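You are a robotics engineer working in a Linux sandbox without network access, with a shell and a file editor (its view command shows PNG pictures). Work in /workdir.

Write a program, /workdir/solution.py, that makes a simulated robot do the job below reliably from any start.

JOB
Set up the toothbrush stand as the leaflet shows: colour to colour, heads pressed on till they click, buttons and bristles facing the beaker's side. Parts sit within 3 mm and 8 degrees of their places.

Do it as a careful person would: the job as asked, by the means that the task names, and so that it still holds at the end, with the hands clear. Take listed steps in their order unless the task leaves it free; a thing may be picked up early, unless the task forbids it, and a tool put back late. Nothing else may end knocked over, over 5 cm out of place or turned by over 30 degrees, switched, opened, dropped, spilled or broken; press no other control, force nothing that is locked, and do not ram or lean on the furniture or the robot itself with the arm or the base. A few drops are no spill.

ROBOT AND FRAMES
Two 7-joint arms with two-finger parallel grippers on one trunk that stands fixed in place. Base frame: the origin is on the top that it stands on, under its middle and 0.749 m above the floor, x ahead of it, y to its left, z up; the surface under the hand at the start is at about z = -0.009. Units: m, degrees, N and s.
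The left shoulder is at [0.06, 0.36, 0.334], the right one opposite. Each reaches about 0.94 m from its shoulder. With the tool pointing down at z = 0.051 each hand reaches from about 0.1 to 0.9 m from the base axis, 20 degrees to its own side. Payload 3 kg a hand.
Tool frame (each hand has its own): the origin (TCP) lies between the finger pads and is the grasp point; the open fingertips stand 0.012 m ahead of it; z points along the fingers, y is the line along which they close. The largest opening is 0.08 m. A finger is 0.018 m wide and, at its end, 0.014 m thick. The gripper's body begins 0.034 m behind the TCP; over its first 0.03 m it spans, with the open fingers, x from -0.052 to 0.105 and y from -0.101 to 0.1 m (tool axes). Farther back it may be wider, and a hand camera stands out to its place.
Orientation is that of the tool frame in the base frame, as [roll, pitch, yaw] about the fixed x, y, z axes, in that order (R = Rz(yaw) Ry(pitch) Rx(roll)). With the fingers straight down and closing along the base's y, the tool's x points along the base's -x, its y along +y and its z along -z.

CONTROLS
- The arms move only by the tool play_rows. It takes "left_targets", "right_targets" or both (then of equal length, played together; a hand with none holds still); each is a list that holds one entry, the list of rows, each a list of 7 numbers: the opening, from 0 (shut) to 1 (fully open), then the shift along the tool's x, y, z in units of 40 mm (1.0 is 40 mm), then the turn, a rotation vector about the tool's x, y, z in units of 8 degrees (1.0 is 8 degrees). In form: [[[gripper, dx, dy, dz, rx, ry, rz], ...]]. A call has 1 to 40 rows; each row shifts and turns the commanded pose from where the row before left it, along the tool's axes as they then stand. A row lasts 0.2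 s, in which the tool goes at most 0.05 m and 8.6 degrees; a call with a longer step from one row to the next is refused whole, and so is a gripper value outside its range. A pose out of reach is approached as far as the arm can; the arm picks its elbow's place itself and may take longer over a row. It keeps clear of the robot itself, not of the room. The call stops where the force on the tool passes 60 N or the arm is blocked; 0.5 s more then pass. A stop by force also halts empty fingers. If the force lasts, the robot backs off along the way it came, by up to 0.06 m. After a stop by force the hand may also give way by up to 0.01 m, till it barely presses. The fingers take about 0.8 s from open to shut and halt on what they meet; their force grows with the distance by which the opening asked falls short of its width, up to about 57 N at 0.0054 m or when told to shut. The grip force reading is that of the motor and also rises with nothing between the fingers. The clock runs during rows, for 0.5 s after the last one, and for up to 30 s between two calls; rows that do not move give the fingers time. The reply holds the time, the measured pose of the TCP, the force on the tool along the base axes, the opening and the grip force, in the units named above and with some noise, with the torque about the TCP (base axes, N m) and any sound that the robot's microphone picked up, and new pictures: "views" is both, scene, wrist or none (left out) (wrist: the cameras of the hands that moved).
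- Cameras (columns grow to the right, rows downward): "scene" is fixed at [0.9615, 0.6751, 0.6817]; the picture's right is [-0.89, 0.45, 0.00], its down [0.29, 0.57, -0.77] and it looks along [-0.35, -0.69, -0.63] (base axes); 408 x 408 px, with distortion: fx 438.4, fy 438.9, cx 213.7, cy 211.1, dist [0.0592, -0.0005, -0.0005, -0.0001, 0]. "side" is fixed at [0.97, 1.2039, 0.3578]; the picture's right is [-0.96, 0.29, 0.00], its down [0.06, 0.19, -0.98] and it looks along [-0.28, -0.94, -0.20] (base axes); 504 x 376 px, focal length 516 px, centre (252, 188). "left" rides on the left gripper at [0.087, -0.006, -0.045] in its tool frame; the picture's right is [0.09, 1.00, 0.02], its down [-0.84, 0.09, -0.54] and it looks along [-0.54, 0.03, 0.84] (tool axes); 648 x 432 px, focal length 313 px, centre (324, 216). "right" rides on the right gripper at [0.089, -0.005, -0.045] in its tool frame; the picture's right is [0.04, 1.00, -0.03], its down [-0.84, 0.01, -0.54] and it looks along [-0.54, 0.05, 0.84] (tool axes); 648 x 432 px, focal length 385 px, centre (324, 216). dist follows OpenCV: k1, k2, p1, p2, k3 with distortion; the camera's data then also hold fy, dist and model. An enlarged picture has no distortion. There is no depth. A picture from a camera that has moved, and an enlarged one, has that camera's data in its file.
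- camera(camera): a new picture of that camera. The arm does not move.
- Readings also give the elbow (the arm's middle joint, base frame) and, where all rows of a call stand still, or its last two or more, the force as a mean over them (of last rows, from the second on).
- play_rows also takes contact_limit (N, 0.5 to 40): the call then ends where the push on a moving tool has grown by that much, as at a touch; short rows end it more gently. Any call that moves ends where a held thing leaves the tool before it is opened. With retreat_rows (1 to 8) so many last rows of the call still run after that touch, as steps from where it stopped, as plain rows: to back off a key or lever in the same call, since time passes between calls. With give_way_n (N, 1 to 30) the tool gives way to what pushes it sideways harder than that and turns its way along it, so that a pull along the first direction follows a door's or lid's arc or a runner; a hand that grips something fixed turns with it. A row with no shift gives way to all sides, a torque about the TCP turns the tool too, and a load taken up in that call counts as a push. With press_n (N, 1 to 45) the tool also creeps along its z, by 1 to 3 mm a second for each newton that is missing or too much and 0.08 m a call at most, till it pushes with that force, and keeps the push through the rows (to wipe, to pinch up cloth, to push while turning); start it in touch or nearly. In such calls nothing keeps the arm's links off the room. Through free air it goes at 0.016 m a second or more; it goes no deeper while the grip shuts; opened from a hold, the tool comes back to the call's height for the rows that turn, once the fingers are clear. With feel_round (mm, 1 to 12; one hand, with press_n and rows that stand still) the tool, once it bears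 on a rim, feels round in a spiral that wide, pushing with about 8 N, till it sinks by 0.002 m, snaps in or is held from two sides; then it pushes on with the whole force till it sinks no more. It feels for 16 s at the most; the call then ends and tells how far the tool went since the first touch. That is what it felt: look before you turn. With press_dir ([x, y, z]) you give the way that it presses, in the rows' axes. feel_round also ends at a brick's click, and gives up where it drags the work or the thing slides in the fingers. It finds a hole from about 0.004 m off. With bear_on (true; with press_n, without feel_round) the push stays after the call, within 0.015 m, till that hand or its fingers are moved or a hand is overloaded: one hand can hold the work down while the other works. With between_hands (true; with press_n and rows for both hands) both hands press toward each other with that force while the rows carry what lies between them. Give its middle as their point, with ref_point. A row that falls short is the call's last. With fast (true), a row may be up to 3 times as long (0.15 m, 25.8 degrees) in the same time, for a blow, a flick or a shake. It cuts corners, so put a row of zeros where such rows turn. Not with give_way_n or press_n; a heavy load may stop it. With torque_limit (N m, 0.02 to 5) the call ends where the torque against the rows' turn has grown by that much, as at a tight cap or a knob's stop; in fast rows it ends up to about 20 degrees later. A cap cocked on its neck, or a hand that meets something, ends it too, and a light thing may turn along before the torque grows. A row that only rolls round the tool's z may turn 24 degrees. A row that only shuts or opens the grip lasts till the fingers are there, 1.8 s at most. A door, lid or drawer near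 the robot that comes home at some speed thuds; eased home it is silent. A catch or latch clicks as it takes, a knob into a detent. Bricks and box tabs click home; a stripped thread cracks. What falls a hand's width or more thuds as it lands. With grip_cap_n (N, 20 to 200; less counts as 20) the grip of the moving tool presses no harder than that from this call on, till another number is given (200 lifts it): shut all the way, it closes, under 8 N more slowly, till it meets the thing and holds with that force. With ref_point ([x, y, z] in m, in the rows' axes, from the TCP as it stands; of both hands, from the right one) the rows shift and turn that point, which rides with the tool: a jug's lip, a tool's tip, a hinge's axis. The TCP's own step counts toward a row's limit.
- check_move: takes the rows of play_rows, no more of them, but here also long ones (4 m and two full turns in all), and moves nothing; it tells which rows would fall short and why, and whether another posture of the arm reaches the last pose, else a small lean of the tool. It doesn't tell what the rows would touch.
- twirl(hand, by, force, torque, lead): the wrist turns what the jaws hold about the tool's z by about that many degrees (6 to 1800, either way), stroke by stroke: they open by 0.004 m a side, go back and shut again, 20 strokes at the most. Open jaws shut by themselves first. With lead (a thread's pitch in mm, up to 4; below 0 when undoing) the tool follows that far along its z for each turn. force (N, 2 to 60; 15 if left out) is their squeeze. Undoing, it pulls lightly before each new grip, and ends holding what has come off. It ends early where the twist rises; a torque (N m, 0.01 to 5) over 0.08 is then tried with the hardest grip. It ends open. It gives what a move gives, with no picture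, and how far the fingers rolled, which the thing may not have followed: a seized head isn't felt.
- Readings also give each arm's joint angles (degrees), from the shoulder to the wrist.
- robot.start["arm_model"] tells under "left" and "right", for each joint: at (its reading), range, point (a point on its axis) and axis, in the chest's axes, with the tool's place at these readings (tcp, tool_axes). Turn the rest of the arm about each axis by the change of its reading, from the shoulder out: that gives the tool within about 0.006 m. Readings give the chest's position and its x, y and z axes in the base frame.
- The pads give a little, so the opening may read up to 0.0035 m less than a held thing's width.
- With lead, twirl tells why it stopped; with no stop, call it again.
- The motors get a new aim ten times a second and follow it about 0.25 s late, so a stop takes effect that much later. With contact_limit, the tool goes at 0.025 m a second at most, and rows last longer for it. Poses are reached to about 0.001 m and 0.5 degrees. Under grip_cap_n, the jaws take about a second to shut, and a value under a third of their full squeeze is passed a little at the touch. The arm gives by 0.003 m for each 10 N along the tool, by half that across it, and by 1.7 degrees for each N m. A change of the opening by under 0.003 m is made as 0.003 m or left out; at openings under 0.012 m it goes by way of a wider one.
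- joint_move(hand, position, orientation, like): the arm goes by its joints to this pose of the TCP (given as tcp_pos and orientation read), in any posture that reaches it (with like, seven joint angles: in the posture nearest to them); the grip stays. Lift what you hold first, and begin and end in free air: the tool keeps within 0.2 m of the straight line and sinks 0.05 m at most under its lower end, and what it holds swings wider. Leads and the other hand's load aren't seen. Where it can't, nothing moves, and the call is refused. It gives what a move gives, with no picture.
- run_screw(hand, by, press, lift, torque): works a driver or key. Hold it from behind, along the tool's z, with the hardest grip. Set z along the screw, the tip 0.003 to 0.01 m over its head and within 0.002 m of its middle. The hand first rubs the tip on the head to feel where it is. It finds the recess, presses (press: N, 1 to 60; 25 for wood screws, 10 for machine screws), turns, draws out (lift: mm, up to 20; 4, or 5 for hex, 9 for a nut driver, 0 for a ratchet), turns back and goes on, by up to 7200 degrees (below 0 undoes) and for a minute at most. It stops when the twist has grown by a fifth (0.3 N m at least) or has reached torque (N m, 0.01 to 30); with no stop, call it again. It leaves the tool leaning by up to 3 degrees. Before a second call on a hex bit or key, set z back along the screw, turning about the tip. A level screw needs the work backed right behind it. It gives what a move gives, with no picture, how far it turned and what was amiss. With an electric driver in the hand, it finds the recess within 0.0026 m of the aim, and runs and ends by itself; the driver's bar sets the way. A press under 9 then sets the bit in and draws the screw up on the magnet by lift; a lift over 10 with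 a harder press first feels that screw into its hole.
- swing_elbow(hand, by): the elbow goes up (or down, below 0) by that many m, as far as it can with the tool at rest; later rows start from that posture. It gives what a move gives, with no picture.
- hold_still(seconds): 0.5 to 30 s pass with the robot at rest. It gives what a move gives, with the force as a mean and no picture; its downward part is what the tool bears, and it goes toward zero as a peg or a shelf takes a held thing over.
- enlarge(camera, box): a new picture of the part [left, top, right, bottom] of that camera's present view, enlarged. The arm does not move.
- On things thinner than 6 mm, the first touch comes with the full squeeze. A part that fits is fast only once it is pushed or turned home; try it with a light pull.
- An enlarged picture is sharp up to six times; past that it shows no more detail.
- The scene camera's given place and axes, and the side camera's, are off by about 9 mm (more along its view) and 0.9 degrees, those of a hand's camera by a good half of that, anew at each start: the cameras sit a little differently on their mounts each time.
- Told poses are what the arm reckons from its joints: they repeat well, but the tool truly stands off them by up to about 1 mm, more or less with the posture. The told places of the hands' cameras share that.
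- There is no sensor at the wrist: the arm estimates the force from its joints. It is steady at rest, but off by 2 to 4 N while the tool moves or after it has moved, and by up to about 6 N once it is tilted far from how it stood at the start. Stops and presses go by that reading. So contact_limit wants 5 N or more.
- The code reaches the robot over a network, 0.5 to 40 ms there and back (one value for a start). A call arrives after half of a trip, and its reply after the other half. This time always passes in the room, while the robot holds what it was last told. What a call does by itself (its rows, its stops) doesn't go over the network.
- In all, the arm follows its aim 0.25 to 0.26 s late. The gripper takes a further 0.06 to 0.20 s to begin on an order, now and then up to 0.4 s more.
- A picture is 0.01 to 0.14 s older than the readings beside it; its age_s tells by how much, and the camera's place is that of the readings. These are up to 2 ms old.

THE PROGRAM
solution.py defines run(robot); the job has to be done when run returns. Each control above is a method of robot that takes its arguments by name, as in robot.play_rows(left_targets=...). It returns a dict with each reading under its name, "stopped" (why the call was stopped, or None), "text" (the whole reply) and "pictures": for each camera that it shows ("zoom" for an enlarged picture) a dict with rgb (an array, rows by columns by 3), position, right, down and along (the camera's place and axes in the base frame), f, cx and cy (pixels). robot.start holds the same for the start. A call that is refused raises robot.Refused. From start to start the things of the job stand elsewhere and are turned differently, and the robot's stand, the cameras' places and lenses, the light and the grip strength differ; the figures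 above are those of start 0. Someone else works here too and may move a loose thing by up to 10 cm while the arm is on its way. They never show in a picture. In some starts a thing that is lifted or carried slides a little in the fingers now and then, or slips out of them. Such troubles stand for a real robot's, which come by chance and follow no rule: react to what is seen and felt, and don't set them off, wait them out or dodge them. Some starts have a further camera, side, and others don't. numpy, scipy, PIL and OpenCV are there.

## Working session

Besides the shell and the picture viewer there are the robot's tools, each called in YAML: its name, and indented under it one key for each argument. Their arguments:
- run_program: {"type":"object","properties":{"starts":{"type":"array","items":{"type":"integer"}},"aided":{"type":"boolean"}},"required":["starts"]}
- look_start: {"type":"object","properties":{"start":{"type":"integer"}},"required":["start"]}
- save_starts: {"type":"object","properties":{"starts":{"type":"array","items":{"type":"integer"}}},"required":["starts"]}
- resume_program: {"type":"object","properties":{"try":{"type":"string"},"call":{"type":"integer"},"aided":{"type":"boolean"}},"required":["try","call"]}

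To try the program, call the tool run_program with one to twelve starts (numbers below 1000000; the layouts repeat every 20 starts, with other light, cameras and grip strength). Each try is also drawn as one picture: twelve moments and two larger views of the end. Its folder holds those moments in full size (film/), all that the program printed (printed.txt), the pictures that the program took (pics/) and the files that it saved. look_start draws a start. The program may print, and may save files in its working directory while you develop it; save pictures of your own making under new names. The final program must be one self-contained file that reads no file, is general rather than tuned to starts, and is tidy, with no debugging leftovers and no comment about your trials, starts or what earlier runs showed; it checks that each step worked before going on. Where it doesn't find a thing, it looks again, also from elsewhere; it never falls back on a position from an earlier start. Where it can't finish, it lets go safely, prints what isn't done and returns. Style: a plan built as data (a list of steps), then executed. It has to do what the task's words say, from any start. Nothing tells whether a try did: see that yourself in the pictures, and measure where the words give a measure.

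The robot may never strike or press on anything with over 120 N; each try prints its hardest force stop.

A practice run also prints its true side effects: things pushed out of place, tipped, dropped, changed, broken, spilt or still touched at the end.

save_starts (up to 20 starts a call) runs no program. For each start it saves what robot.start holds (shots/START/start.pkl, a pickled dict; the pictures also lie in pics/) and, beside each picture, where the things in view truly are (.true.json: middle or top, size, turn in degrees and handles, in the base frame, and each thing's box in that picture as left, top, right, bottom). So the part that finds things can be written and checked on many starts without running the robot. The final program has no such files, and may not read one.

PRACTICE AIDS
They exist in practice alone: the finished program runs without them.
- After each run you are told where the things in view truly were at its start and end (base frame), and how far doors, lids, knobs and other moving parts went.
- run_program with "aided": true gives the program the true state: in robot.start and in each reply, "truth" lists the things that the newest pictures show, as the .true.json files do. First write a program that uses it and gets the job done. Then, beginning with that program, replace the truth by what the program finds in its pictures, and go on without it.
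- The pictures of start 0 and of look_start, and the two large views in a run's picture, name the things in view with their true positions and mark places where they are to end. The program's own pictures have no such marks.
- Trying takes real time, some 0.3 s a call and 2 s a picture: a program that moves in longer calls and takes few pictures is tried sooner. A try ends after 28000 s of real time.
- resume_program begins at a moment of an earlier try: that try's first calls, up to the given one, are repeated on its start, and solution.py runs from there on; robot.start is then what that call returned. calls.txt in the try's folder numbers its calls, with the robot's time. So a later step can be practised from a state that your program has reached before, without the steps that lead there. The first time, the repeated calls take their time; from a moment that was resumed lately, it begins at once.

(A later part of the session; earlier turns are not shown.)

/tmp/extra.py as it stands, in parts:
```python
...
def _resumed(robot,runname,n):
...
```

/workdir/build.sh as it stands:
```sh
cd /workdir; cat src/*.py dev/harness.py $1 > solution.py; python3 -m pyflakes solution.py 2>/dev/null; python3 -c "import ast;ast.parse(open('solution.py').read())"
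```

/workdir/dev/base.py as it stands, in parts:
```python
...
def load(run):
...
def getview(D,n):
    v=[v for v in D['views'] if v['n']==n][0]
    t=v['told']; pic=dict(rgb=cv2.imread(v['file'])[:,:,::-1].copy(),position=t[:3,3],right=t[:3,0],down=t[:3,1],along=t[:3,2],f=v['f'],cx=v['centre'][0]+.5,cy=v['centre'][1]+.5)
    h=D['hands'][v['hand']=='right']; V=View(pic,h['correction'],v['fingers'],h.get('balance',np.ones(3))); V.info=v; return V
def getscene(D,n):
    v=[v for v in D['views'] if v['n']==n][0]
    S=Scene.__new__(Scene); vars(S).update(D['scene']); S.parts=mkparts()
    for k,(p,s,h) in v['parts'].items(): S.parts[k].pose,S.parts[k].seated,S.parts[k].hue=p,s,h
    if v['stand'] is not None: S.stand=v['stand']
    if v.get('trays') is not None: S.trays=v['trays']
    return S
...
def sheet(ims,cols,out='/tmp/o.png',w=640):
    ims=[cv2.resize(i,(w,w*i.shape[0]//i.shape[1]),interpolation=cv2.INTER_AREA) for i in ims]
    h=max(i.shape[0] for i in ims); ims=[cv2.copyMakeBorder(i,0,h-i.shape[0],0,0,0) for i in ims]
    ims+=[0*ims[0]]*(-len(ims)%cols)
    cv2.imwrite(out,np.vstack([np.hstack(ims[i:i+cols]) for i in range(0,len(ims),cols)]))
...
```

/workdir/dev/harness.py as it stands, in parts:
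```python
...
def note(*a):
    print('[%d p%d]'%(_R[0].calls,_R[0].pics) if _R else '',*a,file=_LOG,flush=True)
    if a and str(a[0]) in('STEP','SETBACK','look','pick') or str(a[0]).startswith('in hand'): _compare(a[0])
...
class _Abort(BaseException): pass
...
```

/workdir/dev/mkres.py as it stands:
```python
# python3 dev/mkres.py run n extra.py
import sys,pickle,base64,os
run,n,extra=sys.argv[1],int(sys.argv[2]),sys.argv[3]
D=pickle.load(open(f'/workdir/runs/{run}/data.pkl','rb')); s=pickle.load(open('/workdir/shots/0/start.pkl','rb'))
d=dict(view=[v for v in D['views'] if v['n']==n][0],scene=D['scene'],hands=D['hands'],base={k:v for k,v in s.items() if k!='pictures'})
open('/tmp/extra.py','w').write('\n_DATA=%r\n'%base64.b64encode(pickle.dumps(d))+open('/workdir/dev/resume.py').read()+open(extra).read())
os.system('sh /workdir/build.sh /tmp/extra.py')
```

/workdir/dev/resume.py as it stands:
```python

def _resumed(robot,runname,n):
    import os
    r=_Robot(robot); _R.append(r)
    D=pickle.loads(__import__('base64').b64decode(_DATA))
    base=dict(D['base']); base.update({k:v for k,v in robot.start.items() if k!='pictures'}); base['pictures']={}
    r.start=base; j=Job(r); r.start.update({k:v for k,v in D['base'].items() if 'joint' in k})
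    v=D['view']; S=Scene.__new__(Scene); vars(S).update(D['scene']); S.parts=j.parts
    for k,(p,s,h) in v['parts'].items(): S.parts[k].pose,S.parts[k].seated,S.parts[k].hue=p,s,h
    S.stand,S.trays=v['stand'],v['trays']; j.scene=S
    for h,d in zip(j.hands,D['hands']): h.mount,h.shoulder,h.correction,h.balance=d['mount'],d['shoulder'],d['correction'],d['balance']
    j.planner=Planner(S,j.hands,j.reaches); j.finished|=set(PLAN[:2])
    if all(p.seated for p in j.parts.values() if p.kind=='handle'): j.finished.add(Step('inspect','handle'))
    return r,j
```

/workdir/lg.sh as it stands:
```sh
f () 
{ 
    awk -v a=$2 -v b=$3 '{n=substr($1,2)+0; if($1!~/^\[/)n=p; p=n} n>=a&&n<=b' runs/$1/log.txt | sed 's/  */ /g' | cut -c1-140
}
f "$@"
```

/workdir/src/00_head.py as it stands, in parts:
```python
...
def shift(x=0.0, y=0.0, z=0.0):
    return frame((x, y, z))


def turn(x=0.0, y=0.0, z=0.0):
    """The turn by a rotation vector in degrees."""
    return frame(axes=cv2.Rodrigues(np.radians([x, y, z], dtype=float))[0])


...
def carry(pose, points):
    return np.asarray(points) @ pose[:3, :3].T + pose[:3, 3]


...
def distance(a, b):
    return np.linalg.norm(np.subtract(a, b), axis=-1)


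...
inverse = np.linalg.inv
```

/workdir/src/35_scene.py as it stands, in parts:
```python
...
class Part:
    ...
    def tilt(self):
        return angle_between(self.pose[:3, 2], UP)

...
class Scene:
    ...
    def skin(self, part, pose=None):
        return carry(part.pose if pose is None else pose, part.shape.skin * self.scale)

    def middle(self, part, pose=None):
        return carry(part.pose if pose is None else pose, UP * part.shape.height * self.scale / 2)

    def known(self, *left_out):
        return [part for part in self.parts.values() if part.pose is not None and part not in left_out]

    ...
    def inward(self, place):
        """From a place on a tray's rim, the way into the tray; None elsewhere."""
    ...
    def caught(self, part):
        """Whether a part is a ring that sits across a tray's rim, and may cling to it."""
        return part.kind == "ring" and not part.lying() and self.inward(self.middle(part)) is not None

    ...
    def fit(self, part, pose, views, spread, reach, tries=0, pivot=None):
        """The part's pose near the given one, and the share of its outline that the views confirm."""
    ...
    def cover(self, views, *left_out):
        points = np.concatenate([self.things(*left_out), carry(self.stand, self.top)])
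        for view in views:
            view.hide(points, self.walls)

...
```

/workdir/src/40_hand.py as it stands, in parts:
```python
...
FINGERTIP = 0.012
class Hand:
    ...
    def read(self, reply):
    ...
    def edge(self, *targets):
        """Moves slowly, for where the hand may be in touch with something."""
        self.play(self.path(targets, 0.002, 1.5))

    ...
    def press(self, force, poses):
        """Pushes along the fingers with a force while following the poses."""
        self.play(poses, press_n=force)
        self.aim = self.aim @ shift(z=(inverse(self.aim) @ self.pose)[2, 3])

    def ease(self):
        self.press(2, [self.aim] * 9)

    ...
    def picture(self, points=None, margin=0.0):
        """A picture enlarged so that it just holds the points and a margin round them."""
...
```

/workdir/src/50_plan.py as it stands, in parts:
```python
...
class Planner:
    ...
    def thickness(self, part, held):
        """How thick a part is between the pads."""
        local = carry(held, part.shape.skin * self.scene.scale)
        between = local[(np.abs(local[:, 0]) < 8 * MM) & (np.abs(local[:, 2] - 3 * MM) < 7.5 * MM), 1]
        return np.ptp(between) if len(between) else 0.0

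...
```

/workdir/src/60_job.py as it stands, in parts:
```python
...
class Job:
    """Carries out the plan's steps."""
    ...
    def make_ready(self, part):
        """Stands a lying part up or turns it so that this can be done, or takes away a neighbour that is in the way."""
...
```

```bash
cd /workdir && grep -l bear_on -r dev src runs --include=*.py | head -20; ls dev; ls runs | tr '\n' ' '; for r in 021_start133 022_start133 024_start133 025_start135; do echo == $r; grep -h "levered\|trial\|SETBACK\|JUDGE" runs/$r/log.txt | cut -c1-150 | head -24; done
```

```text
acc.py
base.py
cal5.pkl
cals.pkl
collect.py
ed.py
exp1.py
exp2.py
exp3.py
exp_arm.py
final.py
harness.py
lib0.py
mkres.py
resume.py
src_014
src_016
src_026
src_031
src_old
t1.py
t10.py
t11.py
t12.py
t13.py
t2.py
t3.py
t4.py
t5.py
t6.py
t7.py
t8.py
t9.py
x_drop.py
x_pry.py
x_rake.py
x_rel.py
x_rings.py
x_twist.py
002_start2 004_start0 005_start0 006_start11 006_start12 006_start5 006_start7 007_start20 007_start21 007_start23 007_start24 007_start26 007_start28 007_start29 007_start30 007_start33 007_start35 007_start37 007_start38 008_start20 009_start20 010_start20 011_start20 012_start20 012_start22 012_start25 013_start20 014_start100 014_start101 014_start102 014_start103 014_start104 014_start105 014_start106 014_start109 015_start107 015_start108 015_start110 015_start111 015_start112 015_start113 015_start114 015_start115 015_start116 015_start117 015_start118 015_start119 016_start131 016_start132 016_start133 016_start135 016_start136 016_start139 017_start133 018_start133 019_start133 020_start133 021_start133 022_start133 023_start133 024_start133 025_start135 026_start120 026_start121 026_start122 026_start123 026_start124 026_start125 026_start126 026_start127 027_start123 028_start126 029_start126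 030_start142 030_start143 030_start145 030_start151 030_start152 030_start153 030_start155 030_start173 031_start162 031_start163 031_start171 031_start172 031_start175 031_start193 == 021_start133
[39 p7] levered 0.85 5.542746728474241 5.241067416640281 [ -4.3  10.1 -55.9] [-2.1 -1.8 13.2] [-0.25, 1.25, 0.04] 0.0203
[46 p8] SETBACK the ring (orange) is not where it was
[77 p18] levered 0.93 6.907133469051656 6.282347371797526 [  2.6  -8.6 -56.3] [-0.6  1.1 14.4] [-0.47, 0.3, 0.0] 0.0199
[116 p23] levered 0.87 11.504608505509713 11.698928460534981 [ -7.1   4.7 -56.4] [ 0.  -1.  11.2] [-0.31, 0.53, -0.07] 0.0195
[124 p24] SETBACK the left arm fell short
[133 p25] SETBACK a hand is not free
[142 p26] SETBACK a hand is not free
[151 p27] SETBACK a hand is not free
[160 p28] SETBACK a hand is not free
[169 p29] SETBACK a hand is not free
[178 p30] SETBACK a hand is not free
== 022_start133
[38 p6] levered [-3.8 -1.4 12.2] [-0.47, 1.03, -0.04] 0.0203
[75 p17] levered [-1.5 -1.2 13.7] [-0.23, 0.32, 0.22] 0.0199
[107 p25] levered [-0.9  0.4  1.8] [0.02, 0.04, 0.2] 0.0195
[141 p33] levered [ 1.1 -0.4  9.7] [-0.13, 0.13, -0.06] 0.0191
[176 p41] levered [-1.4 -1.3 12.9] [-0.22, 0.1, -0.07] 0.0187
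== 024_start133
[38 p6] levered [566.5 416.3  14.5] [-0.2 -0.7 12.3] [-0.41, 1.17, -0.02] 0.0203
[41 p6]   trial 0.0 [-0.3 -0.5  0.7] 0.0203
[49 p6] levered [567.3 417.3  15.8] [-1.7  1.  13.2] [-0.17, 0.5, 0.05] 0.0203
[52 p6]   trial 7.2 [-0.5  0.4 -0.1] 0.0
[53 p6] SETBACK a hand is not free
[84 p15] levered [591.6 422.4  15.9] [ 0.2  0.7 11.6] [-0.27, 0.56, -0.09] 0.0203
[87 p15]   trial 0.0 [-0.3  2.2 -0.2] 0.0199
[95 p15] levered [592.1 423.   15.6] [-2.2  1.2 13.3] [-0.2, 0.46, -0.16] 0.0195
[98 p15]   trial 5.1 [-0.5  1.5  2.7] 0.0195
[99 p15] SETBACK a hand is not free
== 025_start135
[15 p3] levered [669.4 218.3  18. ] [-4.7 -0.8 12.2] [0.5, 0.53, 0.01] 0.0198
[18 p3]   trial 0.0 [-1.2  0.5 -2.2] 0.0198
[26 p3] levered [670.8 217.   19.1] [-1.2 -0.1 11.3] [0.41, -0.01, 0.29] 0.0198
[29 p3]   trial 4.5 [-3.7 -0.9 -0.1] 0.0198
[30 p3] SETBACK a hand is not free
```

```bash
cd /workdir && cat dev/x_pry.py; for r in 017_start133 018_start133 019_start133 020_start133 023_start133; do echo == $r; cat runs/$r/log.txt | cut -c1-170 | head -22; done; bash lg.sh 016_start133 0 2000 | grep -n -A8 "pick ring (orange)" | head -40
```

```text
def run(robot):
    r,j=_resumed(robot,0,0); h=j.hands[0]; S=j.scene
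    ring=min([p for p in S.known() if p.kind=='ring'],key=lambda p:distance(p.pose[:3,3],h.pose[:3,3])); tray=S.wedged_on(ring)
    def show(tag):
        h.move(start@shift(z=-.035),step=.01)
        v=h.picture(S.skin(ring),.008); S.cover([v],ring); ring.pose,sh=S.fit(ring,ring.pose,[v],[.002,.002,.002,4,4,.01],.002,6)
        T=[t for t in r.truth if 'tray' in t['name'] or t['name']=='marker ring' and distance(t['centre'],ring.pose[:3,3])<.02]
        note(tag,ring.pose[:3,3]*1e3,'%.1f %.2f'%(ring.tilt(),sh),[(t['name'][-4:],t['centre'],t['foot_top_z'],t['yaw'],t['tilt']) for t in T])
    o=h.opening; h.feel(shift(z=-.008)@h.aim,.002)
    side=np.sign(carry(inverse(h.pose),tray[:3,3])[1])
    start=shift(z=-.005)@h.aim; piv=shift(0,side*(.0105+.009),.012); show('before')
    for k in range(4):
        h.play(h.path([start@shift(z=-.008)],.01)); h.play(h.path([start]*2,.003)); h.set_jaws(0,grip_cap_n=200)
        h.play(h.path([start@piv@turn(x=side*7)@inverse(piv)]*3,.003,1)); a=(h.force,h.reply['left_wrist_torque'])
        h.read(r.hold_still(seconds=20)); note(a,h.force,h.reply['left_wrist_torque'])
        h.set_jaws(o); show('cycle')
== 017_start133
== 018_start133
[3 p2] stopped stopped in row 4 (left hand): the force on the tool changed by as much as was asked; the commanded pose now lies on the row's line, as far along as the too
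[3 p2] 0.0057 [0.9 0.8 1.1]
[4 p3] down [567.6 416.5  11.9] [0.9 0.8 1.1] [-0.05, 0.11, 0.09] 27.3 [('ring', [0.567, 0.418, 0.005], 10.0, 0), ('tray', [0.458, 0.298, 0.003], 100.0, 0)]
[6 p4] grip [567.6 416.4  12. ] [1.1 0.  0.9] [-0.01, 0.13, 0.09] 19.5 [('ring', [0.567, 0.418, 0.005], 10.0, 0), ('tray', [0.458, 0.298, 0.003], 100.0, 0)]
[6 p4] side -1.0 [ -20.  -160.3    5.9]
[8 p5] pry 0 [567.7 416.4  11.9] [-1.9 -0.3  8.2] [-0.01, 0.15, 0.07] 19.5 [('ring', [0.567, 0.418, 0.005], 10.0, 0), ('tray', [0.458, 0.298, 0.003], 100.0, 0)]
[10 p6] pry 5 [567.2 414.8  12.4] [-0.2 -0.3  4.1] [-0.44, 0.61, 0.01] 19.9 [('ring', [0.566, 0.417, 0.005], 10.0, 1), ('tray', [0.458, 0.297, 0.003], 100.0, 0)]
[12 p7] pry 10 [565.4 414.4  13.7] [0.8 3.  2. ] [-0.55, 0.66, -0.09] 20.3 [('ring', [0.565, 0.417, 0.006], 10.0, 1), ('tray', [0.457, 0.297, 0.003], 100.0, 0)]
[14 p8]       TRUTH moved marker ring [0.567, 0.418, 0.005] 10.0 -> [0.565, 0.416, 0.006] 11.0 2
[14 p8] pry 15 [564.1 413.5  15.2] [1.2 2.1 0.3] [-0.5, 0.68, -0.07] 20.3 [('ring', [0.565, 0.416, 0.006], 11.0, 2), ('tray', [0.457, 0.296, 0.003], 101.0, 0)]
[16 p9] pry 20 [563.5 412.   16.9] [-0.6  0.4  3.1] [-0.45, 0.8, -0.2] 20.3 [('ring', [0.565, 0.416, 0.006], 11.0, 2), ('tray', [0.458, 0.296, 0.003], 101.0, 0)]
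[18 p10]       TRUTH moved brush head [0.463, 0.24, 0.035] 87.0 -> [0.461, 0.238, 0.04] 87.0 2
[18 p10]       TRUTH moved brush head [0.445, 0.275, 0.035] 141.0 -> [0.443, 0.273, 0.04] 141.0 2
[18 p10]       TRUTH moved brush head [0.477, 0.312, 0.035] 73.0 -> [0.475, 0.31, 0.041] 74.0 2
[18 p10]       TRUTH moved brush head [0.446, 0.353, 0.035] 157.0 -> [0.444, 0.351, 0.04] 157.0 2
[18 p10]       TRUTH moved brush head tray [0.458, 0.298, 0.003] 100.0 -> [0.458, 0.296, 0.008] 101.0 2
[18 p10]       TRUTH moved marker ring [0.565, 0.416, 0.006] 11.0 -> [0.565, 0.416, 0.016] 11.0 3
[18 p10] up [563.  412.5  27.2] [-0.9  0.9 -3.2] [-0.34, 0.11, -0.03] 20.3 [('ring', [0.565, 0.416, 0.016], 11.0, 3), ('tray', [0.458, 0.296, 0.008], 101.0, 2)]
[20 p11]       TRUTH moved brush head [0.461, 0.238, 0.04] 87.0 -> [0.48, 0.231, 0.039] 92.0 2
[20 p11]       TRUTH moved brush head [0.443, 0.273, 0.04] 141.0 -> [0.458, 0.264, 0.039] 146.0 2
[20 p11]       TRUTH moved brush head [0.475, 0.31, 0.041] 74.0 -> [0.487, 0.303, 0.04] 79.0 2
[20 p11]       TRUTH moved brush head [0.444, 0.351, 0.04] 157.0 -> [0.452, 0.342, 0.04] 162.0 2
== 019_start133
[5 p3] twist 0 [567.9 416.9  15.8] [ 5.   4.5 -4.2] [0.06, 0.04, -0.19] [-3.8, -7.4, 24.6] 19.1 [('ring', [0.567, 0.419, 0.007], 10.0, 0), ('tray', [0.459, 0.299, 0.004],
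[7 p4] twist 5 [567.7 417.2  15.8] [ 4.1  2.9 -4.7] [0.09, 0.12, 0.01] [-3.5, -7.3, 24.2] 18.7 [('ring', [0.567, 0.419, 0.007], 10.0, 0), ('tray', [0.459, 0.299, 0.004], 
[8 p4] stopped stopped in row 4 (right hand): the force on the tool passed its limit at 60 N (the readings are from after the stop); the commanded pose is now the measure
[9 p5] twist 10 [567.8 417.3  16.3] [-0.4  0.   0.2] [-0.08, 0.07, -0.03] [-1.8, 0.8, 3.3] 21.5 [('ring', [0.568, 0.418, 0.006], 10.0, 0), ('tray', [0.459, 0.299, 0.003],
[11 p6]       TRUTH moved marker ring [0.567, 0.419, 0.007] 10.0 -> [0.568, 0.416, 0.007] 9.0 0
[11 p6] twist 20 [567.7 417.2  17.7] [ 2.9  1.3 -1.8] [0.09, 0.04, 0.36] [-1.8, 0.4, 3.7] 19.5 [('ring', [0.568, 0.416, 0.007], 9.0, 0), ('tray', [0.458, 0.298, 0.004], 9
[13 p7] twist 30 [568.3 416.5  17.5] [3.9 0.7 0. ] [-0.03, 0.18, 0.39] [-2.3, 0.2, 3.7] 19.9 [('ring', [0.569, 0.415, 0.007], 9.0, 0), ('tray', [0.458, 0.298, 0.004], 99.
[15 p8] twist 45 [567.4 415.7  16.8] [ 2.4 -1.6 -1.7] [-0.04, 0.1, 0.71] [-1.1, 3.2, 2.8] 19.5 [('ring', [0.568, 0.418, 0.006], 9.0, 1), ('tray', [0.458, 0.3, 0.003], 99.
[17 p9]       TRUTH moved marker ring [0.568, 0.416, 0.007] 9.0 -> [0.566, 0.42, 0.006] 11.0 1
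[17 p9] twist 20 [567.3 416.8  16.9] [ 0.4  1.3 -0.6] [-0.09, 0.08, -0.29] [-0.1, 1.7, 2.6] 19.9 [('ring', [0.566, 0.42, 0.006], 11.0, 1), ('tray', [0.459, 0.3, 0.003], 1
[19 p10]       TRUTH moved marker ring [0.566, 0.42, 0.006] 11.0 -> [0.564, 0.422, 0.007] 12.0 1
[19 p10] twist 0 [567.1 417.4  17.9] [ 1.7  2.7 -1.3] [-0.01, 0.16, -0.58] [-1.2, 0.5, 3.2] 18.7 [('ring', [0.564, 0.422, 0.007], 12.0, 1), ('tray', [0.458, 0.3, 0.004], 
[21 p11]       TRUTH moved marker ring [0.564, 0.422, 0.007] 12.0 -> [0.564, 0.421, 0.017] 11.0 2
[21 p11]       TRUTH moved brush head [0.463, 0.241, 0.036] 87.0 -> [0.462, 0.242, 0.041] 88.0 3
[21 p11]       TRUTH moved brush head [0.444, 0.276, 0.036] 141.0 -> [0.443, 0.277, 0.04] 142.0 3
[21 p11]       TRUTH moved brush head [0.477, 0.313, 0.036] 73.0 -> [0.475, 0.314, 0.042] 74.0 3
[21 p11]       TRUTH moved brush head [0.446, 0.354, 0.036] 157.0 -> [0.444, 0.355, 0.041] 158.0 3
[21 p11]       TRUTH moved brush head tray [0.459, 0.299, 0.004] 100.0 -> [0.458, 0.3, 0.009] 101.0 3
[21 p11] up [567.5 416.8  28.6] [-0.4  0.5 -5. ] [0.22, -0.1, -0.56] [-2.3, 0.8, 5.9] 18.7 [('ring', [0.564, 0.421, 0.017], 11.0, 2), ('tray', [0.458, 0.3, 0.009], 101.0,
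== 020_start133
[3 p2] stopped stopped in row 4 (left hand): the force on the tool changed by as much as was asked; the commanded pose now lies on the row's line, as far along as the too
[5 p3] before [566.7 417.3   0.9] 0.4 0.96 [('ring', [0.567, 0.418, 0.005], [0.001, 0.01], 10.0, 0), ('tray', [0.458, 0.298, 0.003], [-0.004, 0.011], 100.0, 0)]
[10 p3] (array([1.3, 3.2, 7.8]), [-0.45, 0.75, -0.13]) [-0.5  1.   8.9] [-0.09, 0.49, -0.24]
[13 p4]       TRUTH moved brush head tray [0.458, 0.298, 0.003] 100.0 -> [0.456, 0.296, 0.003] 101.0 0
[13 p4]       TRUTH moved marker ring [0.567, 0.418, 0.005] 10.0 -> [0.564, 0.417, 0.006] 11.0 2
[13 p4] cycle [563.7 416.    1.5] 2.6 0.97 [('ring', [0.564, 0.417, 0.006], [0.001, 0.011], 11.0, 2), ('tray', [0.456, 0.296, 0.003], [-0.004, 0.011], 101.0, 0)]
[18 p4] (array([1.2, 0.7, 9.3]), [-0.47, 0.7, -0.18]) [-0.2  0.   9. ] [-0.12, 0.47, -0.35]
[21 p5] cycle [563.9 415.8   2.1] 4.5 0.96 [('ring', [0.564, 0.416, 0.006], [0.001, 0.012], 11.0, 4), ('tray', [0.457, 0.295, 0.003], [-0.004, 0.011], 101.0, 0)]
[26 p5] (array([1.4, 0.8, 8.4]), [-0.32, 0.85, -0.1]) [0.3 0.1 9. ] [-0.05, 0.6, -0.11]
[29 p6] cycle [563.3 415.5   2.7] 6.2 0.97 [('ring', [0.563, 0.416, 0.007], [0.001, 0.013], 11.0, 6), ('tray', [0.457, 0.295, 0.003], [-0.004, 0.011], 101.0, 0)]
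[34 p6] (array([-1.4, -1.7, 29.6]), [-0.01, 0.34, -0.01]) [ 0.9  1.3 27.4] [-0.07, 0.29, -0.02]
[37 p7]       TRUTH moved brush head [0.463, 0.24, 0.035] 87.0 -> [0.461, 0.234, 0.035] 92.0 0
[37 p7]       TRUTH moved brush head [0.445, 0.275, 0.035] 141.0 -> [0.442, 0.269, 0.035] 144.0 0
[37 p7]       TRUTH moved brush head [0.477, 0.312, 0.035] 73.0 -> [0.472, 0.307, 0.035] 79.0 0
[37 p7]       TRUTH moved brush head [0.446, 0.353, 0.035] 157.0 -> [0.439, 0.347, 0.035] 163.0 0
[37 p7]       TRUTH moved brush head tray [0.456, 0.296, 0.003] 101.0 -> [0.454, 0.291, 0.003] 104.0 0
[37 p7]       TRUTH moved marker ring [0.564, 0.417, 0.006] 11.0 -> [0.555, 0.416, 0.005] 14.0 3
[37 p7] cycle [555.3 415.8   0.2] 3.9 0.95 [('ring', [0.555, 0.416, 0.005], [-0.001, 0.01], 14.0, 3), ('tray', [0.454, 0.291, 0.003], [-0.004, 0.011], 104.0, 0)]
== 023_start133
[3 p3] up [571.  417.6  28.2] [-0.5  0.9 -2. ] [-0.28, 0.13, -0.23] 20.3 [('ring', [0.573, 0.419, 0.02], 5), ('head', [0.466, 0.242, 0.041], 3), ('head', [0.448, 0.278, 0
[5 p4]       TRUTH moved brush head tray [0.464, 0.3, 0.01] 100.0 -> [0.457, 0.298, 0.004] 100.0 0
[5 p4]       TRUTH moved brush head [0.466, 0.242, 0.041] 86.0 -> [0.461, 0.24, 0.036] 86.0 0
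[5 p4]       TRUTH moved brush head [0.448, 0.278, 0.041] 140.0 -> [0.443, 0.276, 0.035] 141.0 0
[5 p4]       TRUTH moved brush head [0.48, 0.314, 0.043] 73.0 -> [0.476, 0.312, 0.036] 73.0 0
[5 p4]       TRUTH moved marker ring [0.573, 0.419, 0.02] 10.0 -> [0.566, 0.417, 0.008] 10.0 5
[5 p4] down [564.4 415.8  16.1] [1.8 0.9 1.8] [-0.21, 0.89, 0.15] 20.3 [('ring', [0.566, 0.417, 0.008], 5), ('head', [0.461, 0.24, 0.036], 0), ('head', [0.443, 0.276, 0.0
[7 p5]       TRUTH moved brush head [0.461, 0.24, 0.036] 86.0 -> [0.458, 0.239, 0.035] 87.0 0
[7 p5]       TRUTH moved brush head [0.476, 0.312, 0.036] 73.0 -> [0.473, 0.311, 0.035] 73.0 0
[7 p5] open [564.3 415.7  17.3] [-1.5  0.5  4.6] [-0.08, 0.24, 0.07] 27.3 [('ring', [0.564, 0.416, 0.007], 3), ('head', [0.458, 0.239, 0.035], 0), ('head', [0.441, 0.275,
[9 p6]       TRUTH moved brush head tray [0.457, 0.298, 0.004] 100.0 -> [0.45, 0.294, 0.003] 100.0 0
[9 p6]       TRUTH moved brush head [0.458, 0.239, 0.035] 87.0 -> [0.495, 0.246, 0.007] 104.0 87
[9 p6]       TRUTH moved brush head [0.473, 0.311, 0.035] 73.0 -> [0.468, 0.29, 0.007] 114.0 87
[9 p6]       TRUTH moved brush head [0.443, 0.276, 0.035] 141.0 -> [0.469, 0.308, 0.035] 73.0 0
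[9 p6]       TRUTH moved marker ring [0.566, 0.417, 0.008] 10.0 -> [0.56, 0.413, 0.007] 10.0 3
[9 p6] away [549.9 409.1  72.9] [ 0.6  0.9 -1. ] [0.09, 0.13, -0.12] 27.3 [('ring', [0.56, 0.413, 0.007], 3), ('head', [0.495, 0.246, 0.007], 87), ('head', [0.468, 0.29, 
159:[226 p54] pick ring (orange) left 2.1 [567.6 416.5 13.7] lean 0 turn 130 open 27.9
160-[229 p54] gripped 19.5 of 20.9 0.0 
161-[230 p54] prop [384.8 284.5 17. ] 19.999999999999993
162-[234 p54] propped [384. 284.1 14.7] [-1.9 -2.3 8.6]
163-[235 p54] pulled [-0.2 0.5 3.2] [ 1.5 1.9 -4.9] 0.0191 [-2.1, -2.7, 10.7] None
164-[236 p54] pulled [-0.1 -0.1 7.5] [ 2.3 2.8 -4.5] 0.0191 [-2.1, -2.9, 12.1] None
165-[237 p54] pulled [ 0. 0.1 10.6] [ 0.8 0.4 -6.4] 0.0191 [-2.0, -2.8, 12.7] None
166-[238 p54] pulled [-0.3 0.3 14.6] [-0.8 0.9 -6.8] 0.0191 [-1.9, -2.8, 13.9] None
167-[239 p54] pulled [-0.5 -0.1 18.5] [ 0.1 2. -6.2] 0.0195 [-2.2, -3.0, 14.8] None
--
209:[272 p65] pick ring (orange) left 7.5 [503.4 401.1 16.4] lean 24 turn -27 open 27.7
210-[275 p65] gripped 20.3 of 20.7 0.0 
211-[276 p65] prop [340.3 333. 17.9] 19.999999999999993
212-[280 p65] propped [341.3 333.4 15.2] [-1.3 -4.5 6.9]
213-[281 p65] pulled [-0.5 0.4 2.6] [ 2.3 -0.4 -4.2] 0.0203 [-1.5, -3.7, 7.9] None
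214-[282 p65] pulled [-0.4 0.2 5.9] [ 1.2 -0.8 -4.2] 0.0203 [-1.5, -2.6, 8.4] None
215-[283 p65] pulled [-0.1 0.1 10.5] [ 1.7 1.9 -7.5] 0.0203 [-1.7, -2.2, 11.2] None
216-[284 p65] pulled [-0.1 0.3 13.5] [ 0. -0.5 -6. ] 0.0203 [-1.1, -2.2, 12.0] None
217-[285 p65] pulled [-0.3 0.1 17.5] [-1.7 -0.6 -6.7] 0.0203 [-0.6, -1.7, 15.5] None
```

```bash
cd /workdir && cat > /tmp/t.py <<'E'
exec(open('dev/base.py').read())
ims=[]
for r,ns in (('031_start193',(57,58)),('031_start175',(57,58))):
    D=load(r); ims+=[getview(D,n).rgb[:,:,::-1] for n in ns]
    S=getscene(D,57); print(S.trays[0][:3,3],S.trays[1][:3,3],S.table,[(str(p),p.pose[:3,3].round(3)) for p in S.known() if not p.seated])
    ims+=[getview(D,[v['n'] for v in D['views'] if v['hand']=='left' and v['stand'] is not None][2]).rgb[:,:,::-1]]
sheet(ims,3,w=600)
E
python3 /tmp/t.py; grep -n "TRAY" src/10_shapes.py
```

```text
[0.46 0.3  0.01] [ 0.53 -0.23  0.01] -0.003927840646591737 [('ring (orange)', array([0.57, 0.42, 0.  ])), ('head (teal)', array([ 0.48,  0.31, -0.  ])), ('head (orange)', array([ 0.46,  0.24, -0.  ])), ('head (purple)', array([ 0.5 ,  0.58, -0.  ])), ('head (yellow)', array([ 0.44,  0.27, -0.  ])), ('beaker', array([ 0.61, -0.28, -0.  ])), ('tube', array([ 0.47,  0.45, -0.  ]))]
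[0.53 0.22 0.01] [ 0.49 -0.33  0.01] -0.00027385590086250605 [('ring (purple)', array([0.67, 0.22, 0.  ])), ('head (teal)', array([0.55, 0.23, 0.  ])), ('head (orange)', array([0.5, 0.2, 0. ])), ('head (purple)', array([0.54, 0.27, 0.  ])), ('head (yellow)', array([0.48, 0.17, 0.  ])), ('beaker', array([ 0.55, -0.36,  0.  ])), ('tube', array([0.44, 0.29, 0.  ]))]
139:TRAY_HALF = (125.0, 100.0)
140:TRAY_RIM, TRAY_FLOOR = 9.5 * MM, 3.7 * MM
141:TRAY = Shape([], sides(*TRAY_HALF, 20))
142:TRAY_LEDGES = np.concatenate([border(125 - d, 100 - d, z, 80, 0.97) for d, z in ((0, 0), (2.2, 2), (4.3, 0), (5, -3))]
```

View /tmp/o.png

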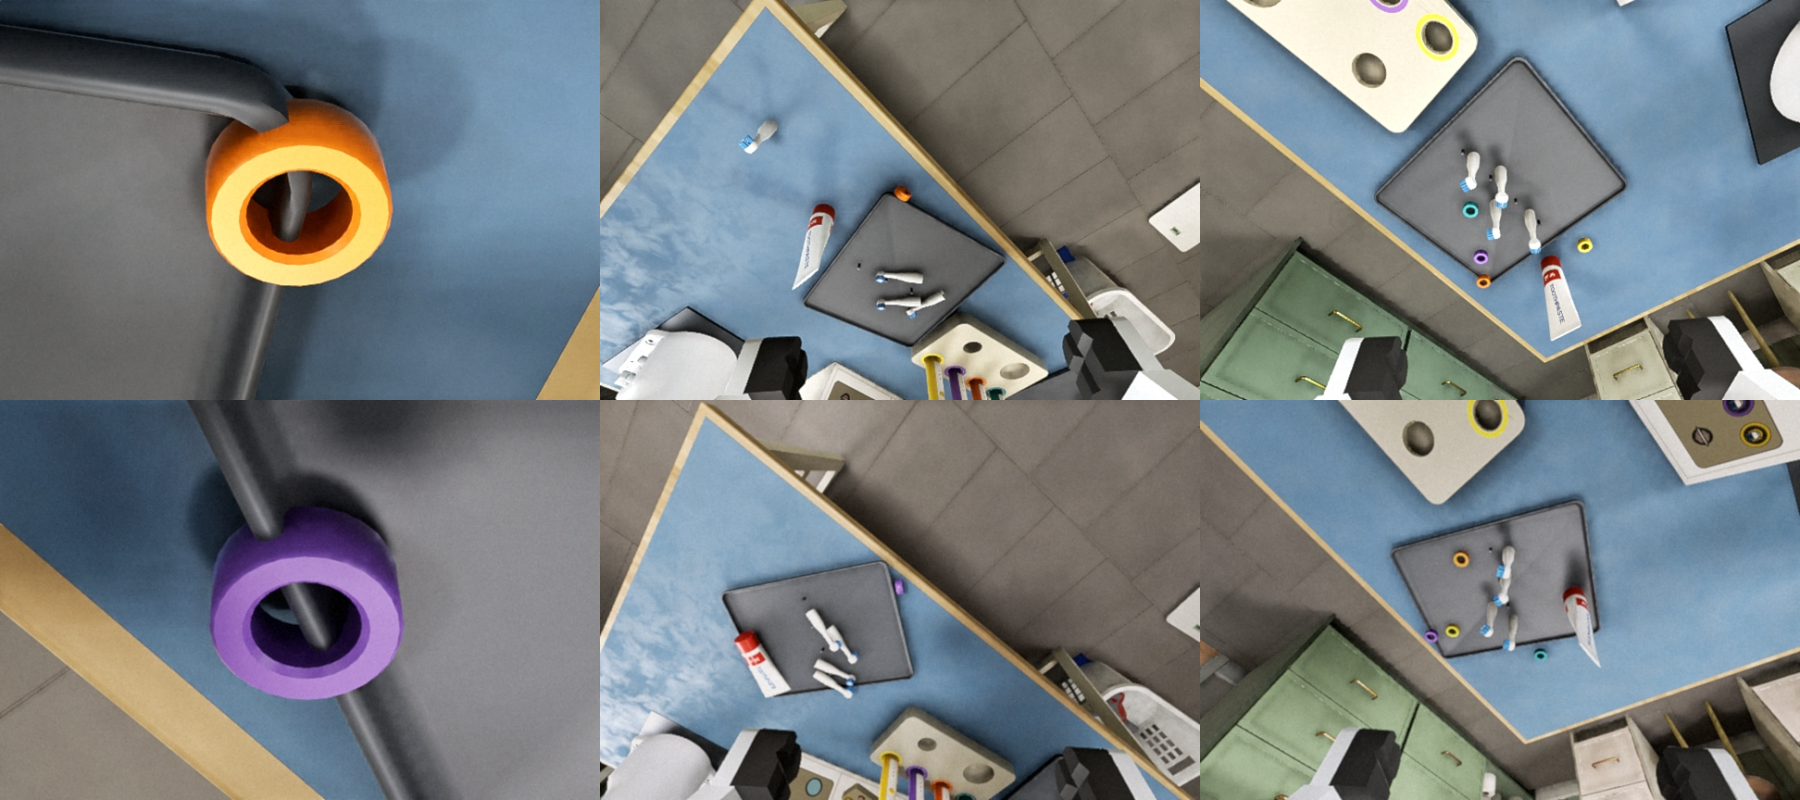

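```bash
cd /workdir && cat > dev/x_lever.py <<'E'

def run(robot):
    r,j=_resumed(robot,0,0); S=j.scene
    ring=[p for p in S.known() if S.caught(p)][0]
    def show(h,tag):
        F=h.force; Q=h.reply['left_wrist_torque']
        v=h.picture(S.skin(ring),.012); S.cover([v],ring); pose,sh=S.fit(ring,ring.pose,[v],[.002,.002,.002,5,5,.01],.003,8); ring.pose=pose
        T=[t for t in r.truth if 'head tray' in t['name'] or t['name']=='marker ring' and distance(t['centre'],ring.pose[:3,3])<.05]
        note(tag,'z %.1f'%((h.pose[2,3]-S.table)*1e3),F,'Q',np.round(np.array(Q)@h.pose[:3,:3]*100),'w %.1f'%(h.width*1e3),'seen z %.1f tilt %.1f %.2f'%((S.middle(ring)[2]-S.table)*1e3,ring.tilt(),sh),carry(inverse(h.pose),S.middle(ring))*1e3,[(t['centre'],t['yaw'],t['tilt']) for t in T])
    def lever(self,h):
        pose=h.aim; side=np.sign(S.inward(S.middle(ring))@pose[:3,1]); pivot=shift(0,.02*side,FINGERTIP); show(h,'start')
        def arc(a,b,d):
            return [h.aim@pivot@turn(x=t*side)@inverse(pivot) for t in np.linspace(0,b-a,int(abs(b-a)/d)+1)]
        h.press(12,arc(0,3,.5)); show(h,3)
        for a in range(3,30,3):
            h.press(12,arc(a,a+3,.08)); show(h,a+3)
            if h.width<.015: break
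        h.ease(); h.edge(shift(z=.012)@h.aim); ring.pose=shift(z=.012)@ring.pose; show(h,'up')
        raise _Abort()
    Job.lever=lever
    try: j.make_ready(ring)
    except _Abort: pass
E
python3 dev/mkres.py 031_start175 57 dev/x_lever.py; sed -n '236,243p' runs/031_start175/calls.txt
```

```text
236 375.0 s play_rows
237 375.1 s enlarge
238 375.6 s check_move
239 375.7 s check_move
240 383.5 s play_rows
241 383.6 s enlarge
242 383.8 s check_move
243 385.4 s play_rows
```

resume_program:
  try: "031_start175"
  call: 238
  aided: true

```text
start 175: the program ran to its end; ended at 455 s after 33 calls; force stops 1, the hardest at 60 N; side effects: the hand isn't clear of brush ring purple; picture: runs/032_start175/film.png
truly, at the start (base frame, m): toothbrush stand middle [0.444, -0.059, 0.014], turned 92.0 degrees; toothbrush handle middle [0.381, -0.295, 0.08], turned -41.0 degrees; marker ring middle [0.544, 0.357, 0.004], turned 45.0 degrees; toothbrush handle middle [0.458, -0.283, 0.08], turned 33.0 degrees; marker ring middle [0.537, 0.142, 0.008], turned -143.0 degrees; toothbrush handle middle [0.419, -0.407, 0.08], turned 118.0 degrees; marker ring middle [0.669, 0.217, 0.009], turned 113.0 degrees; toothbrush handle middle [0.472, -0.408, 0.08], turned 165.0 degrees; marker ring middle [0.632, 0.23, 0.008], turned -48.0 degrees; rinsing beaker middle [0.551, -0.363, 0.043], turned 153.0 degrees; travel toothpaste middle [0.441, 0.286, 0.068], turned 93.0 degrees; brush head middle [0.478, 0.172, 0.04], turned 40.0 degrees; brush head middle [0.503, 0.199, 0.04], turned 89.0 degrees; brush head middle [0.551, 0.231, 0.04], turned 12.0 degrees; brush head middle [0.54, 0.268, 0.04], turned 43.0 degrees; brush head tray middle [0.525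, 0.219, 0.007], turned 69.0 degrees
truly, at the end (base frame, m): toothbrush stand middle [0.444, -0.059, 0.014], turned 92.0 degrees; toothbrush handle middle [0.406, -0.151, 0.085], turned 91.0 degrees; marker ring middle [0.406, -0.151, 0.136], turned 26.0 degrees; toothbrush handle middle [0.403, -0.09, 0.085], turned 92.0 degrees; marker ring middle [0.403, -0.091, 0.136], turned -128.0 degrees; toothbrush handle middle [0.401, -0.03, 0.085], turned 92.0 degrees; marker ring middle [0.681, 0.177, 0.009], turned 57.0 degrees; toothbrush handle middle [0.399, 0.031, 0.085], turned 92.0 degrees; marker ring middle [0.4, 0.031, 0.136], turned -77.0 degrees; rinsing beaker middle [0.551, -0.363, 0.043], turned 153.0 degrees; travel toothpaste middle [0.475, 0.341, 0.068], turned 75.0 degrees; brush head middle [0.472, 0.221, 0.04], turned 25.0 degrees; brush head middle [0.503, 0.238, 0.04], turned 70.0 degrees; brush head middle [0.56, 0.25, 0.04], turned -6.0 degrees; brush head middle [0.563, 0.287, 0.04], turned 18.0 degrees; brush head tray middle [0.537, 0.243, 0.007], turned 48.0 degrees
```

```bash
cd /workdir && cat $(ls -d runs/*_start175 | tail -1)/log.txt | sed 's/  */ /g' | cut -c1-220
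```

```text
[3 p2] setting aside ring (purple) False
[6 p3] look ring (purple) 0.96 1.36 [-0.7 0.3 0.7] [-0.5 0.5 0. ]
[7 p3] pick ring (purple) left 2.1 [669.1 217.3 18.2] lean 0 turn -133 open 28.4
[10 p3] stopped stopped in row 5 (left hand): the force on the tool changed by as much as was asked; the commanded pose now lies on the row's line, as far along as the tool got
[11 p3] gripped 19.3 of 21.4 0.0 
[12 p4] start z 15.7 [0.8 0.9 0.3] Q [ 4. 11. -4.] w 19.3 seen z 9.2 tilt 0.1 0.84 [-0.1 -0.2 6.4] [([0.67, 0.217, 0.009], 113.0, 0), ([0.526, 0.219, 0.007], 69.0, 0)]
[14 p5] 3 z 15.8 [ 0.8 1.1 11.4] Q [-105. 34. -7.] w 19.3 seen z 9.6 tilt 1.6 0.85 [-0.1 -0.2 6.2] [([0.67, 0.216, 0.009], 113.0, 2), ([0.526, 0.219, 0.007], 69.0, 0)]
[16 p6] 6 z 16.3 [ 0.9 0.7 12.9] Q [-121. 40. -6.] w 19.3 seen z 10.0 tilt 3.6 0.83 [ 0.3 -0.3 6.3] [([0.67, 0.217, 0.01], 113.0, 4), ([0.526, 0.219, 0.007], 69.0, 0)]
[18 p7] 9 z 16.7 [ 1. 0.4 13.1] Q [-118. 35. -12.] w 19.3 seen z 10.7 tilt 5.6 0.83 [-0.2 -0.2 6. ] [([0.67, 0.217, 0.01], 113.0, 6), ([0.526, 0.219, 0.007], 69.0, 0)]
[20 p8] TRUTH in hand [ 0.2 -0.1 -0.1] yaw -0 tilt 7
[20 p8] 12 z 17.6 [-2.7 1.4 13.1] Q [-104. 24. -9.] w 19.4 seen z 11.3 tilt 7.3 0.86 [ 0.2 -0.6 6.5] [([0.67, 0.217, 0.011], 113.0, 7), ([0.527, 0.219, 0.007], 69.0, 0)]
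[22 p9] TRUTH in hand [0.2 0.2 0.5] yaw -0 tilt 8
[22 p9] 15 z 18.2 [-3.4 1.3 13.4] Q [-92. 17. -15.] w 19.6 seen z 12.0 tilt 8.4 0.89 [-0.3 -0.6 6.5] [([0.67, 0.217, 0.011], 113.0, 8), ([0.527, 0.218, 0.007], 69.0, 0)]
[24 p10] TRUTH in hand [-0.2 -0.1 0.8] yaw -0 tilt 9
[24 p10] 18 z 19.3 [-0.3 1.2 13.3] Q [-72. 13. -11.] w 20.0 seen z 12.4 tilt 9.7 0.89 [-0.1 -0.2 7.2] [([0.671, 0.217, 0.012], 113.0, 9), ([0.527, 0.218, 0.007], 69.0, 0)]
[26 p11] TRUTH in hand [0.2 0.3 4.1] yaw 0 tilt 15
[26 p11] TRUTH moved brush head [0.478, 0.172, 0.04] 40.0 -> [0.481, 0.172, 0.04] 41.0 0
[26 p11] TRUTH moved brush head [0.551, 0.231, 0.04] 12.0 -> [0.554, 0.23, 0.04] 12.0 0
[26 p11] TRUTH moved brush head [0.54, 0.268, 0.04] 43.0 -> [0.543, 0.267, 0.04] 43.0 0
[26 p11] TRUTH moved travel toothpaste [0.441, 0.286, 0.068] 93.0 -> [0.444, 0.286, 0.068] 93.0 0
[26 p11] TRUTH moved brush head tray [0.525, 0.219, 0.007] 69.0 -> [0.528, 0.218, 0.007] 69.0 0
[26 p11] 21 z 23.3 [ 1.9 0.3 12.7] Q [ -5. 1. -51.] w 20.3 seen z 13.7 tilt 15.7 0.92 [ 0.1 -0.5 10.5] [([0.672, 0.217, 0.013], 119.0, 15), ([0.528, 0.218, 0.007], 69.0, 0)]
[28 p12] TRUTH in hand [6.7 0.1 7.1] yaw -0 tilt 21
[28 p12] TRUTH moved brush head [0.503, 0.199, 0.04] 89.0 -> [0.472, 0.204, 0.04] 31.0 0
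[28 p12] TRUTH moved brush head [0.554, 0.23, 0.04] 12.0 -> [0.501, 0.225, 0.04] 79.0 0
[28 p12] TRUTH moved brush head [0.543, 0.267, 0.04] 43.0 -> [0.554, 0.247, 0.04] 2.0 0
[28 p12] TRUTH moved brush head [0.481, 0.172, 0.04] 41.0 -> [0.551, 0.286, 0.04] 33.0 0
[28 p12] TRUTH moved travel toothpaste [0.444, 0.286, 0.068] 93.0 -> [0.457, 0.322, 0.068] 83.0 0
[28 p12] TRUTH moved brush head tray [0.528, 0.218, 0.007] 69.0 -> [0.527, 0.239, 0.007] 58.0 0
[28 p12] 24 z 24.7 [ 3.7 0.9 11.8] Q [-20. 4. -55.] w 19.4 seen z 12.7 tilt 20.5 0.98 [ 6.2 -0.4 13.3] [([0.669, 0.211, 0.012], 110.0, 21), ([0.527, 0.239, 0.007], 58.0, 0)]
[29 p12] stopped stopped in row 6 (left hand): the force on the tool passed its limit at 60 N (the readings are from after the stop); the commanded pose is now the measured one
[30 p13] TRUTH in hand [ 16.1 -13. 10.6] yaw -0 tilt 25
[30 p13] TRUTH moved brush head [0.472, 0.204, 0.04] 31.0 -> [0.473, 0.221, 0.04] 26.0 4
[30 p13] TRUTH moved brush head [0.501, 0.225, 0.04] 79.0 -> [0.502, 0.24, 0.04] 71.0 0
[30 p13] TRUTH moved brush head [0.554, 0.247, 0.04] 2.0 -> [0.559, 0.252, 0.04] -6.0 0
[30 p13] TRUTH moved brush head [0.551, 0.286, 0.04] 33.0 -> [0.56, 0.289, 0.04] 16.0 1
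[30 p13] TRUTH moved travel toothpaste [0.457, 0.322, 0.068] 83.0 -> [0.473, 0.343, 0.068] 75.0 0
[30 p13] TRUTH moved brush head tray [0.527, 0.239, 0.007] 58.0 -> [0.536, 0.245, 0.007] 49.0 0
[30 p13] 27 z 24.5 [ 1.6 -0.7 -2.4] Q [-10. 2. -6.] w 0.0 seen z 11.9 tilt 23.8 0.42 [ 4.8 -1. 14.2] [([0.671, 0.194, 0.014], 101.0, 25), ([0.536, 0.245, 0.007], 49.0, 0)]
[33 p14] TRUTH in hand [ 21.2 -23.7 26.4] yaw 0 tilt 90
[33 p14] TRUTH moved brush head [0.56, 0.289, 0.04] 16.0 -> [0.563, 0.287, 0.04] 18.0 0
[33 p14] TRUTH moved travel toothpaste [0.473, 0.343, 0.068] 75.0 -> [0.475, 0.341, 0.068] 75.0 0
[33 p14] up z 29.5 [ 2.8 -1.4 -3. ] Q [-26. 12. -2.] w 0.0 seen z 26.3 tilt 33.5 0.50 [ 5.7 -2.9 4.9] [([0.681, 0.177, 0.009], 57.0, 90), ([0.537, 0.243, 0.007], 48.0, 0)]
```

```bash
cd /workdir && python3 - <<'E'
s=open('dev/x_lever.py').read()
i=s.index("        h.press(12,arc(0,3,.5))"); k=s.index("        h.ease(); h.edge")
s=s[:i]+'''        cage=j.planner.thickness(ring,h.held)+.0005
        for n in range(6):
            h.press(12,arc(0,10,.125)); show(h,'lever')
            if h.width<.015: break
            h.opening=cage; h.press(12,[h.aim]*6); h.press(12,arc(10,0,1)+[arc(10,0,1)[-1]]*4); show(h,'  back')
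            h.opening=0; h.press(12,[h.aim]*7); note('  shut',h.force,h.width)
'''+s[k:]
s=s.replace(".02*side",".0145*side")
open('dev/x_lever.py','w').write(s)
E
python3 dev/mkres.py 031_start175 57 dev/x_lever.py
```

```text
(no output)
```

resume_program:
  try: "031_start175"
  call: 238
  aided: true

```text
start 175: the program ran to its end; ended at 490 s after 39 calls; force stops 1, the hardest at 60 N; side effects: brush tray b is still touched; brush ring purple is still touched; picture: runs/033_start175/film.png
truly, at the start (base frame, m): toothbrush stand middle [0.444, -0.059, 0.014], turned 92.0 degrees; toothbrush handle middle [0.381, -0.295, 0.08], turned -41.0 degrees; marker ring middle [0.544, 0.357, 0.004], turned 45.0 degrees; toothbrush handle middle [0.458, -0.283, 0.08], turned 33.0 degrees; marker ring middle [0.537, 0.142, 0.008], turned -143.0 degrees; toothbrush handle middle [0.419, -0.407, 0.08], turned 118.0 degrees; marker ring middle [0.669, 0.217, 0.009], turned 113.0 degrees; toothbrush handle middle [0.472, -0.408, 0.08], turned 165.0 degrees; marker ring middle [0.632, 0.23, 0.008], turned -48.0 degrees; rinsing beaker middle [0.551, -0.363, 0.043], turned 153.0 degrees; travel toothpaste middle [0.441, 0.286, 0.068], turned 93.0 degrees; brush head middle [0.478, 0.172, 0.04], turned 40.0 degrees; brush head middle [0.503, 0.199, 0.04], turned 89.0 degrees; brush head middle [0.551, 0.231, 0.04], turned 12.0 degrees; brush head middle [0.54, 0.268, 0.04], turned 43.0 degrees; brush head tray middle [0.525, 0.219, 0.007], turned 69.0 degrees
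truly, at the end (base frame, m): toothbrush stand middle [0.444, -0.059, 0.014], turned 92.0 degrees; toothbrush handle middle [0.406, -0.151, 0.085], turned 91.0 degrees; marker ring middle [0.406, -0.151, 0.136], turned 26.0 degrees; toothbrush handle middle [0.403, -0.09, 0.085], turned 92.0 degrees; marker ring middle [0.403, -0.091, 0.136], turned -128.0 degrees; toothbrush handle middle [0.401, -0.03, 0.085], turned 92.0 degrees; marker ring middle [0.683, 0.217, 0.022], turned 49.0 degrees; toothbrush handle middle [0.399, 0.031, 0.085], turned 92.0 degrees; marker ring middle [0.4, 0.031, 0.136], turned -77.0 degrees; rinsing beaker middle [0.551, -0.363, 0.043], turned 153.0 degrees; travel toothpaste middle [0.46, 0.35, 0.015], turned 139.0 degrees; brush head middle [0.479, 0.219, 0.021], turned 1.0 degrees; brush head middle [0.511, 0.246, 0.016], turned 19.0 degrees; brush head middle [0.559, 0.259, 0.018], turned -30.0 degrees; brush head middle [0.558, 0.298, 0.022], turned -19.0 degrees; brush head tray middle [0.54, 0.273, 0.013], turned 45.0 degrees
```

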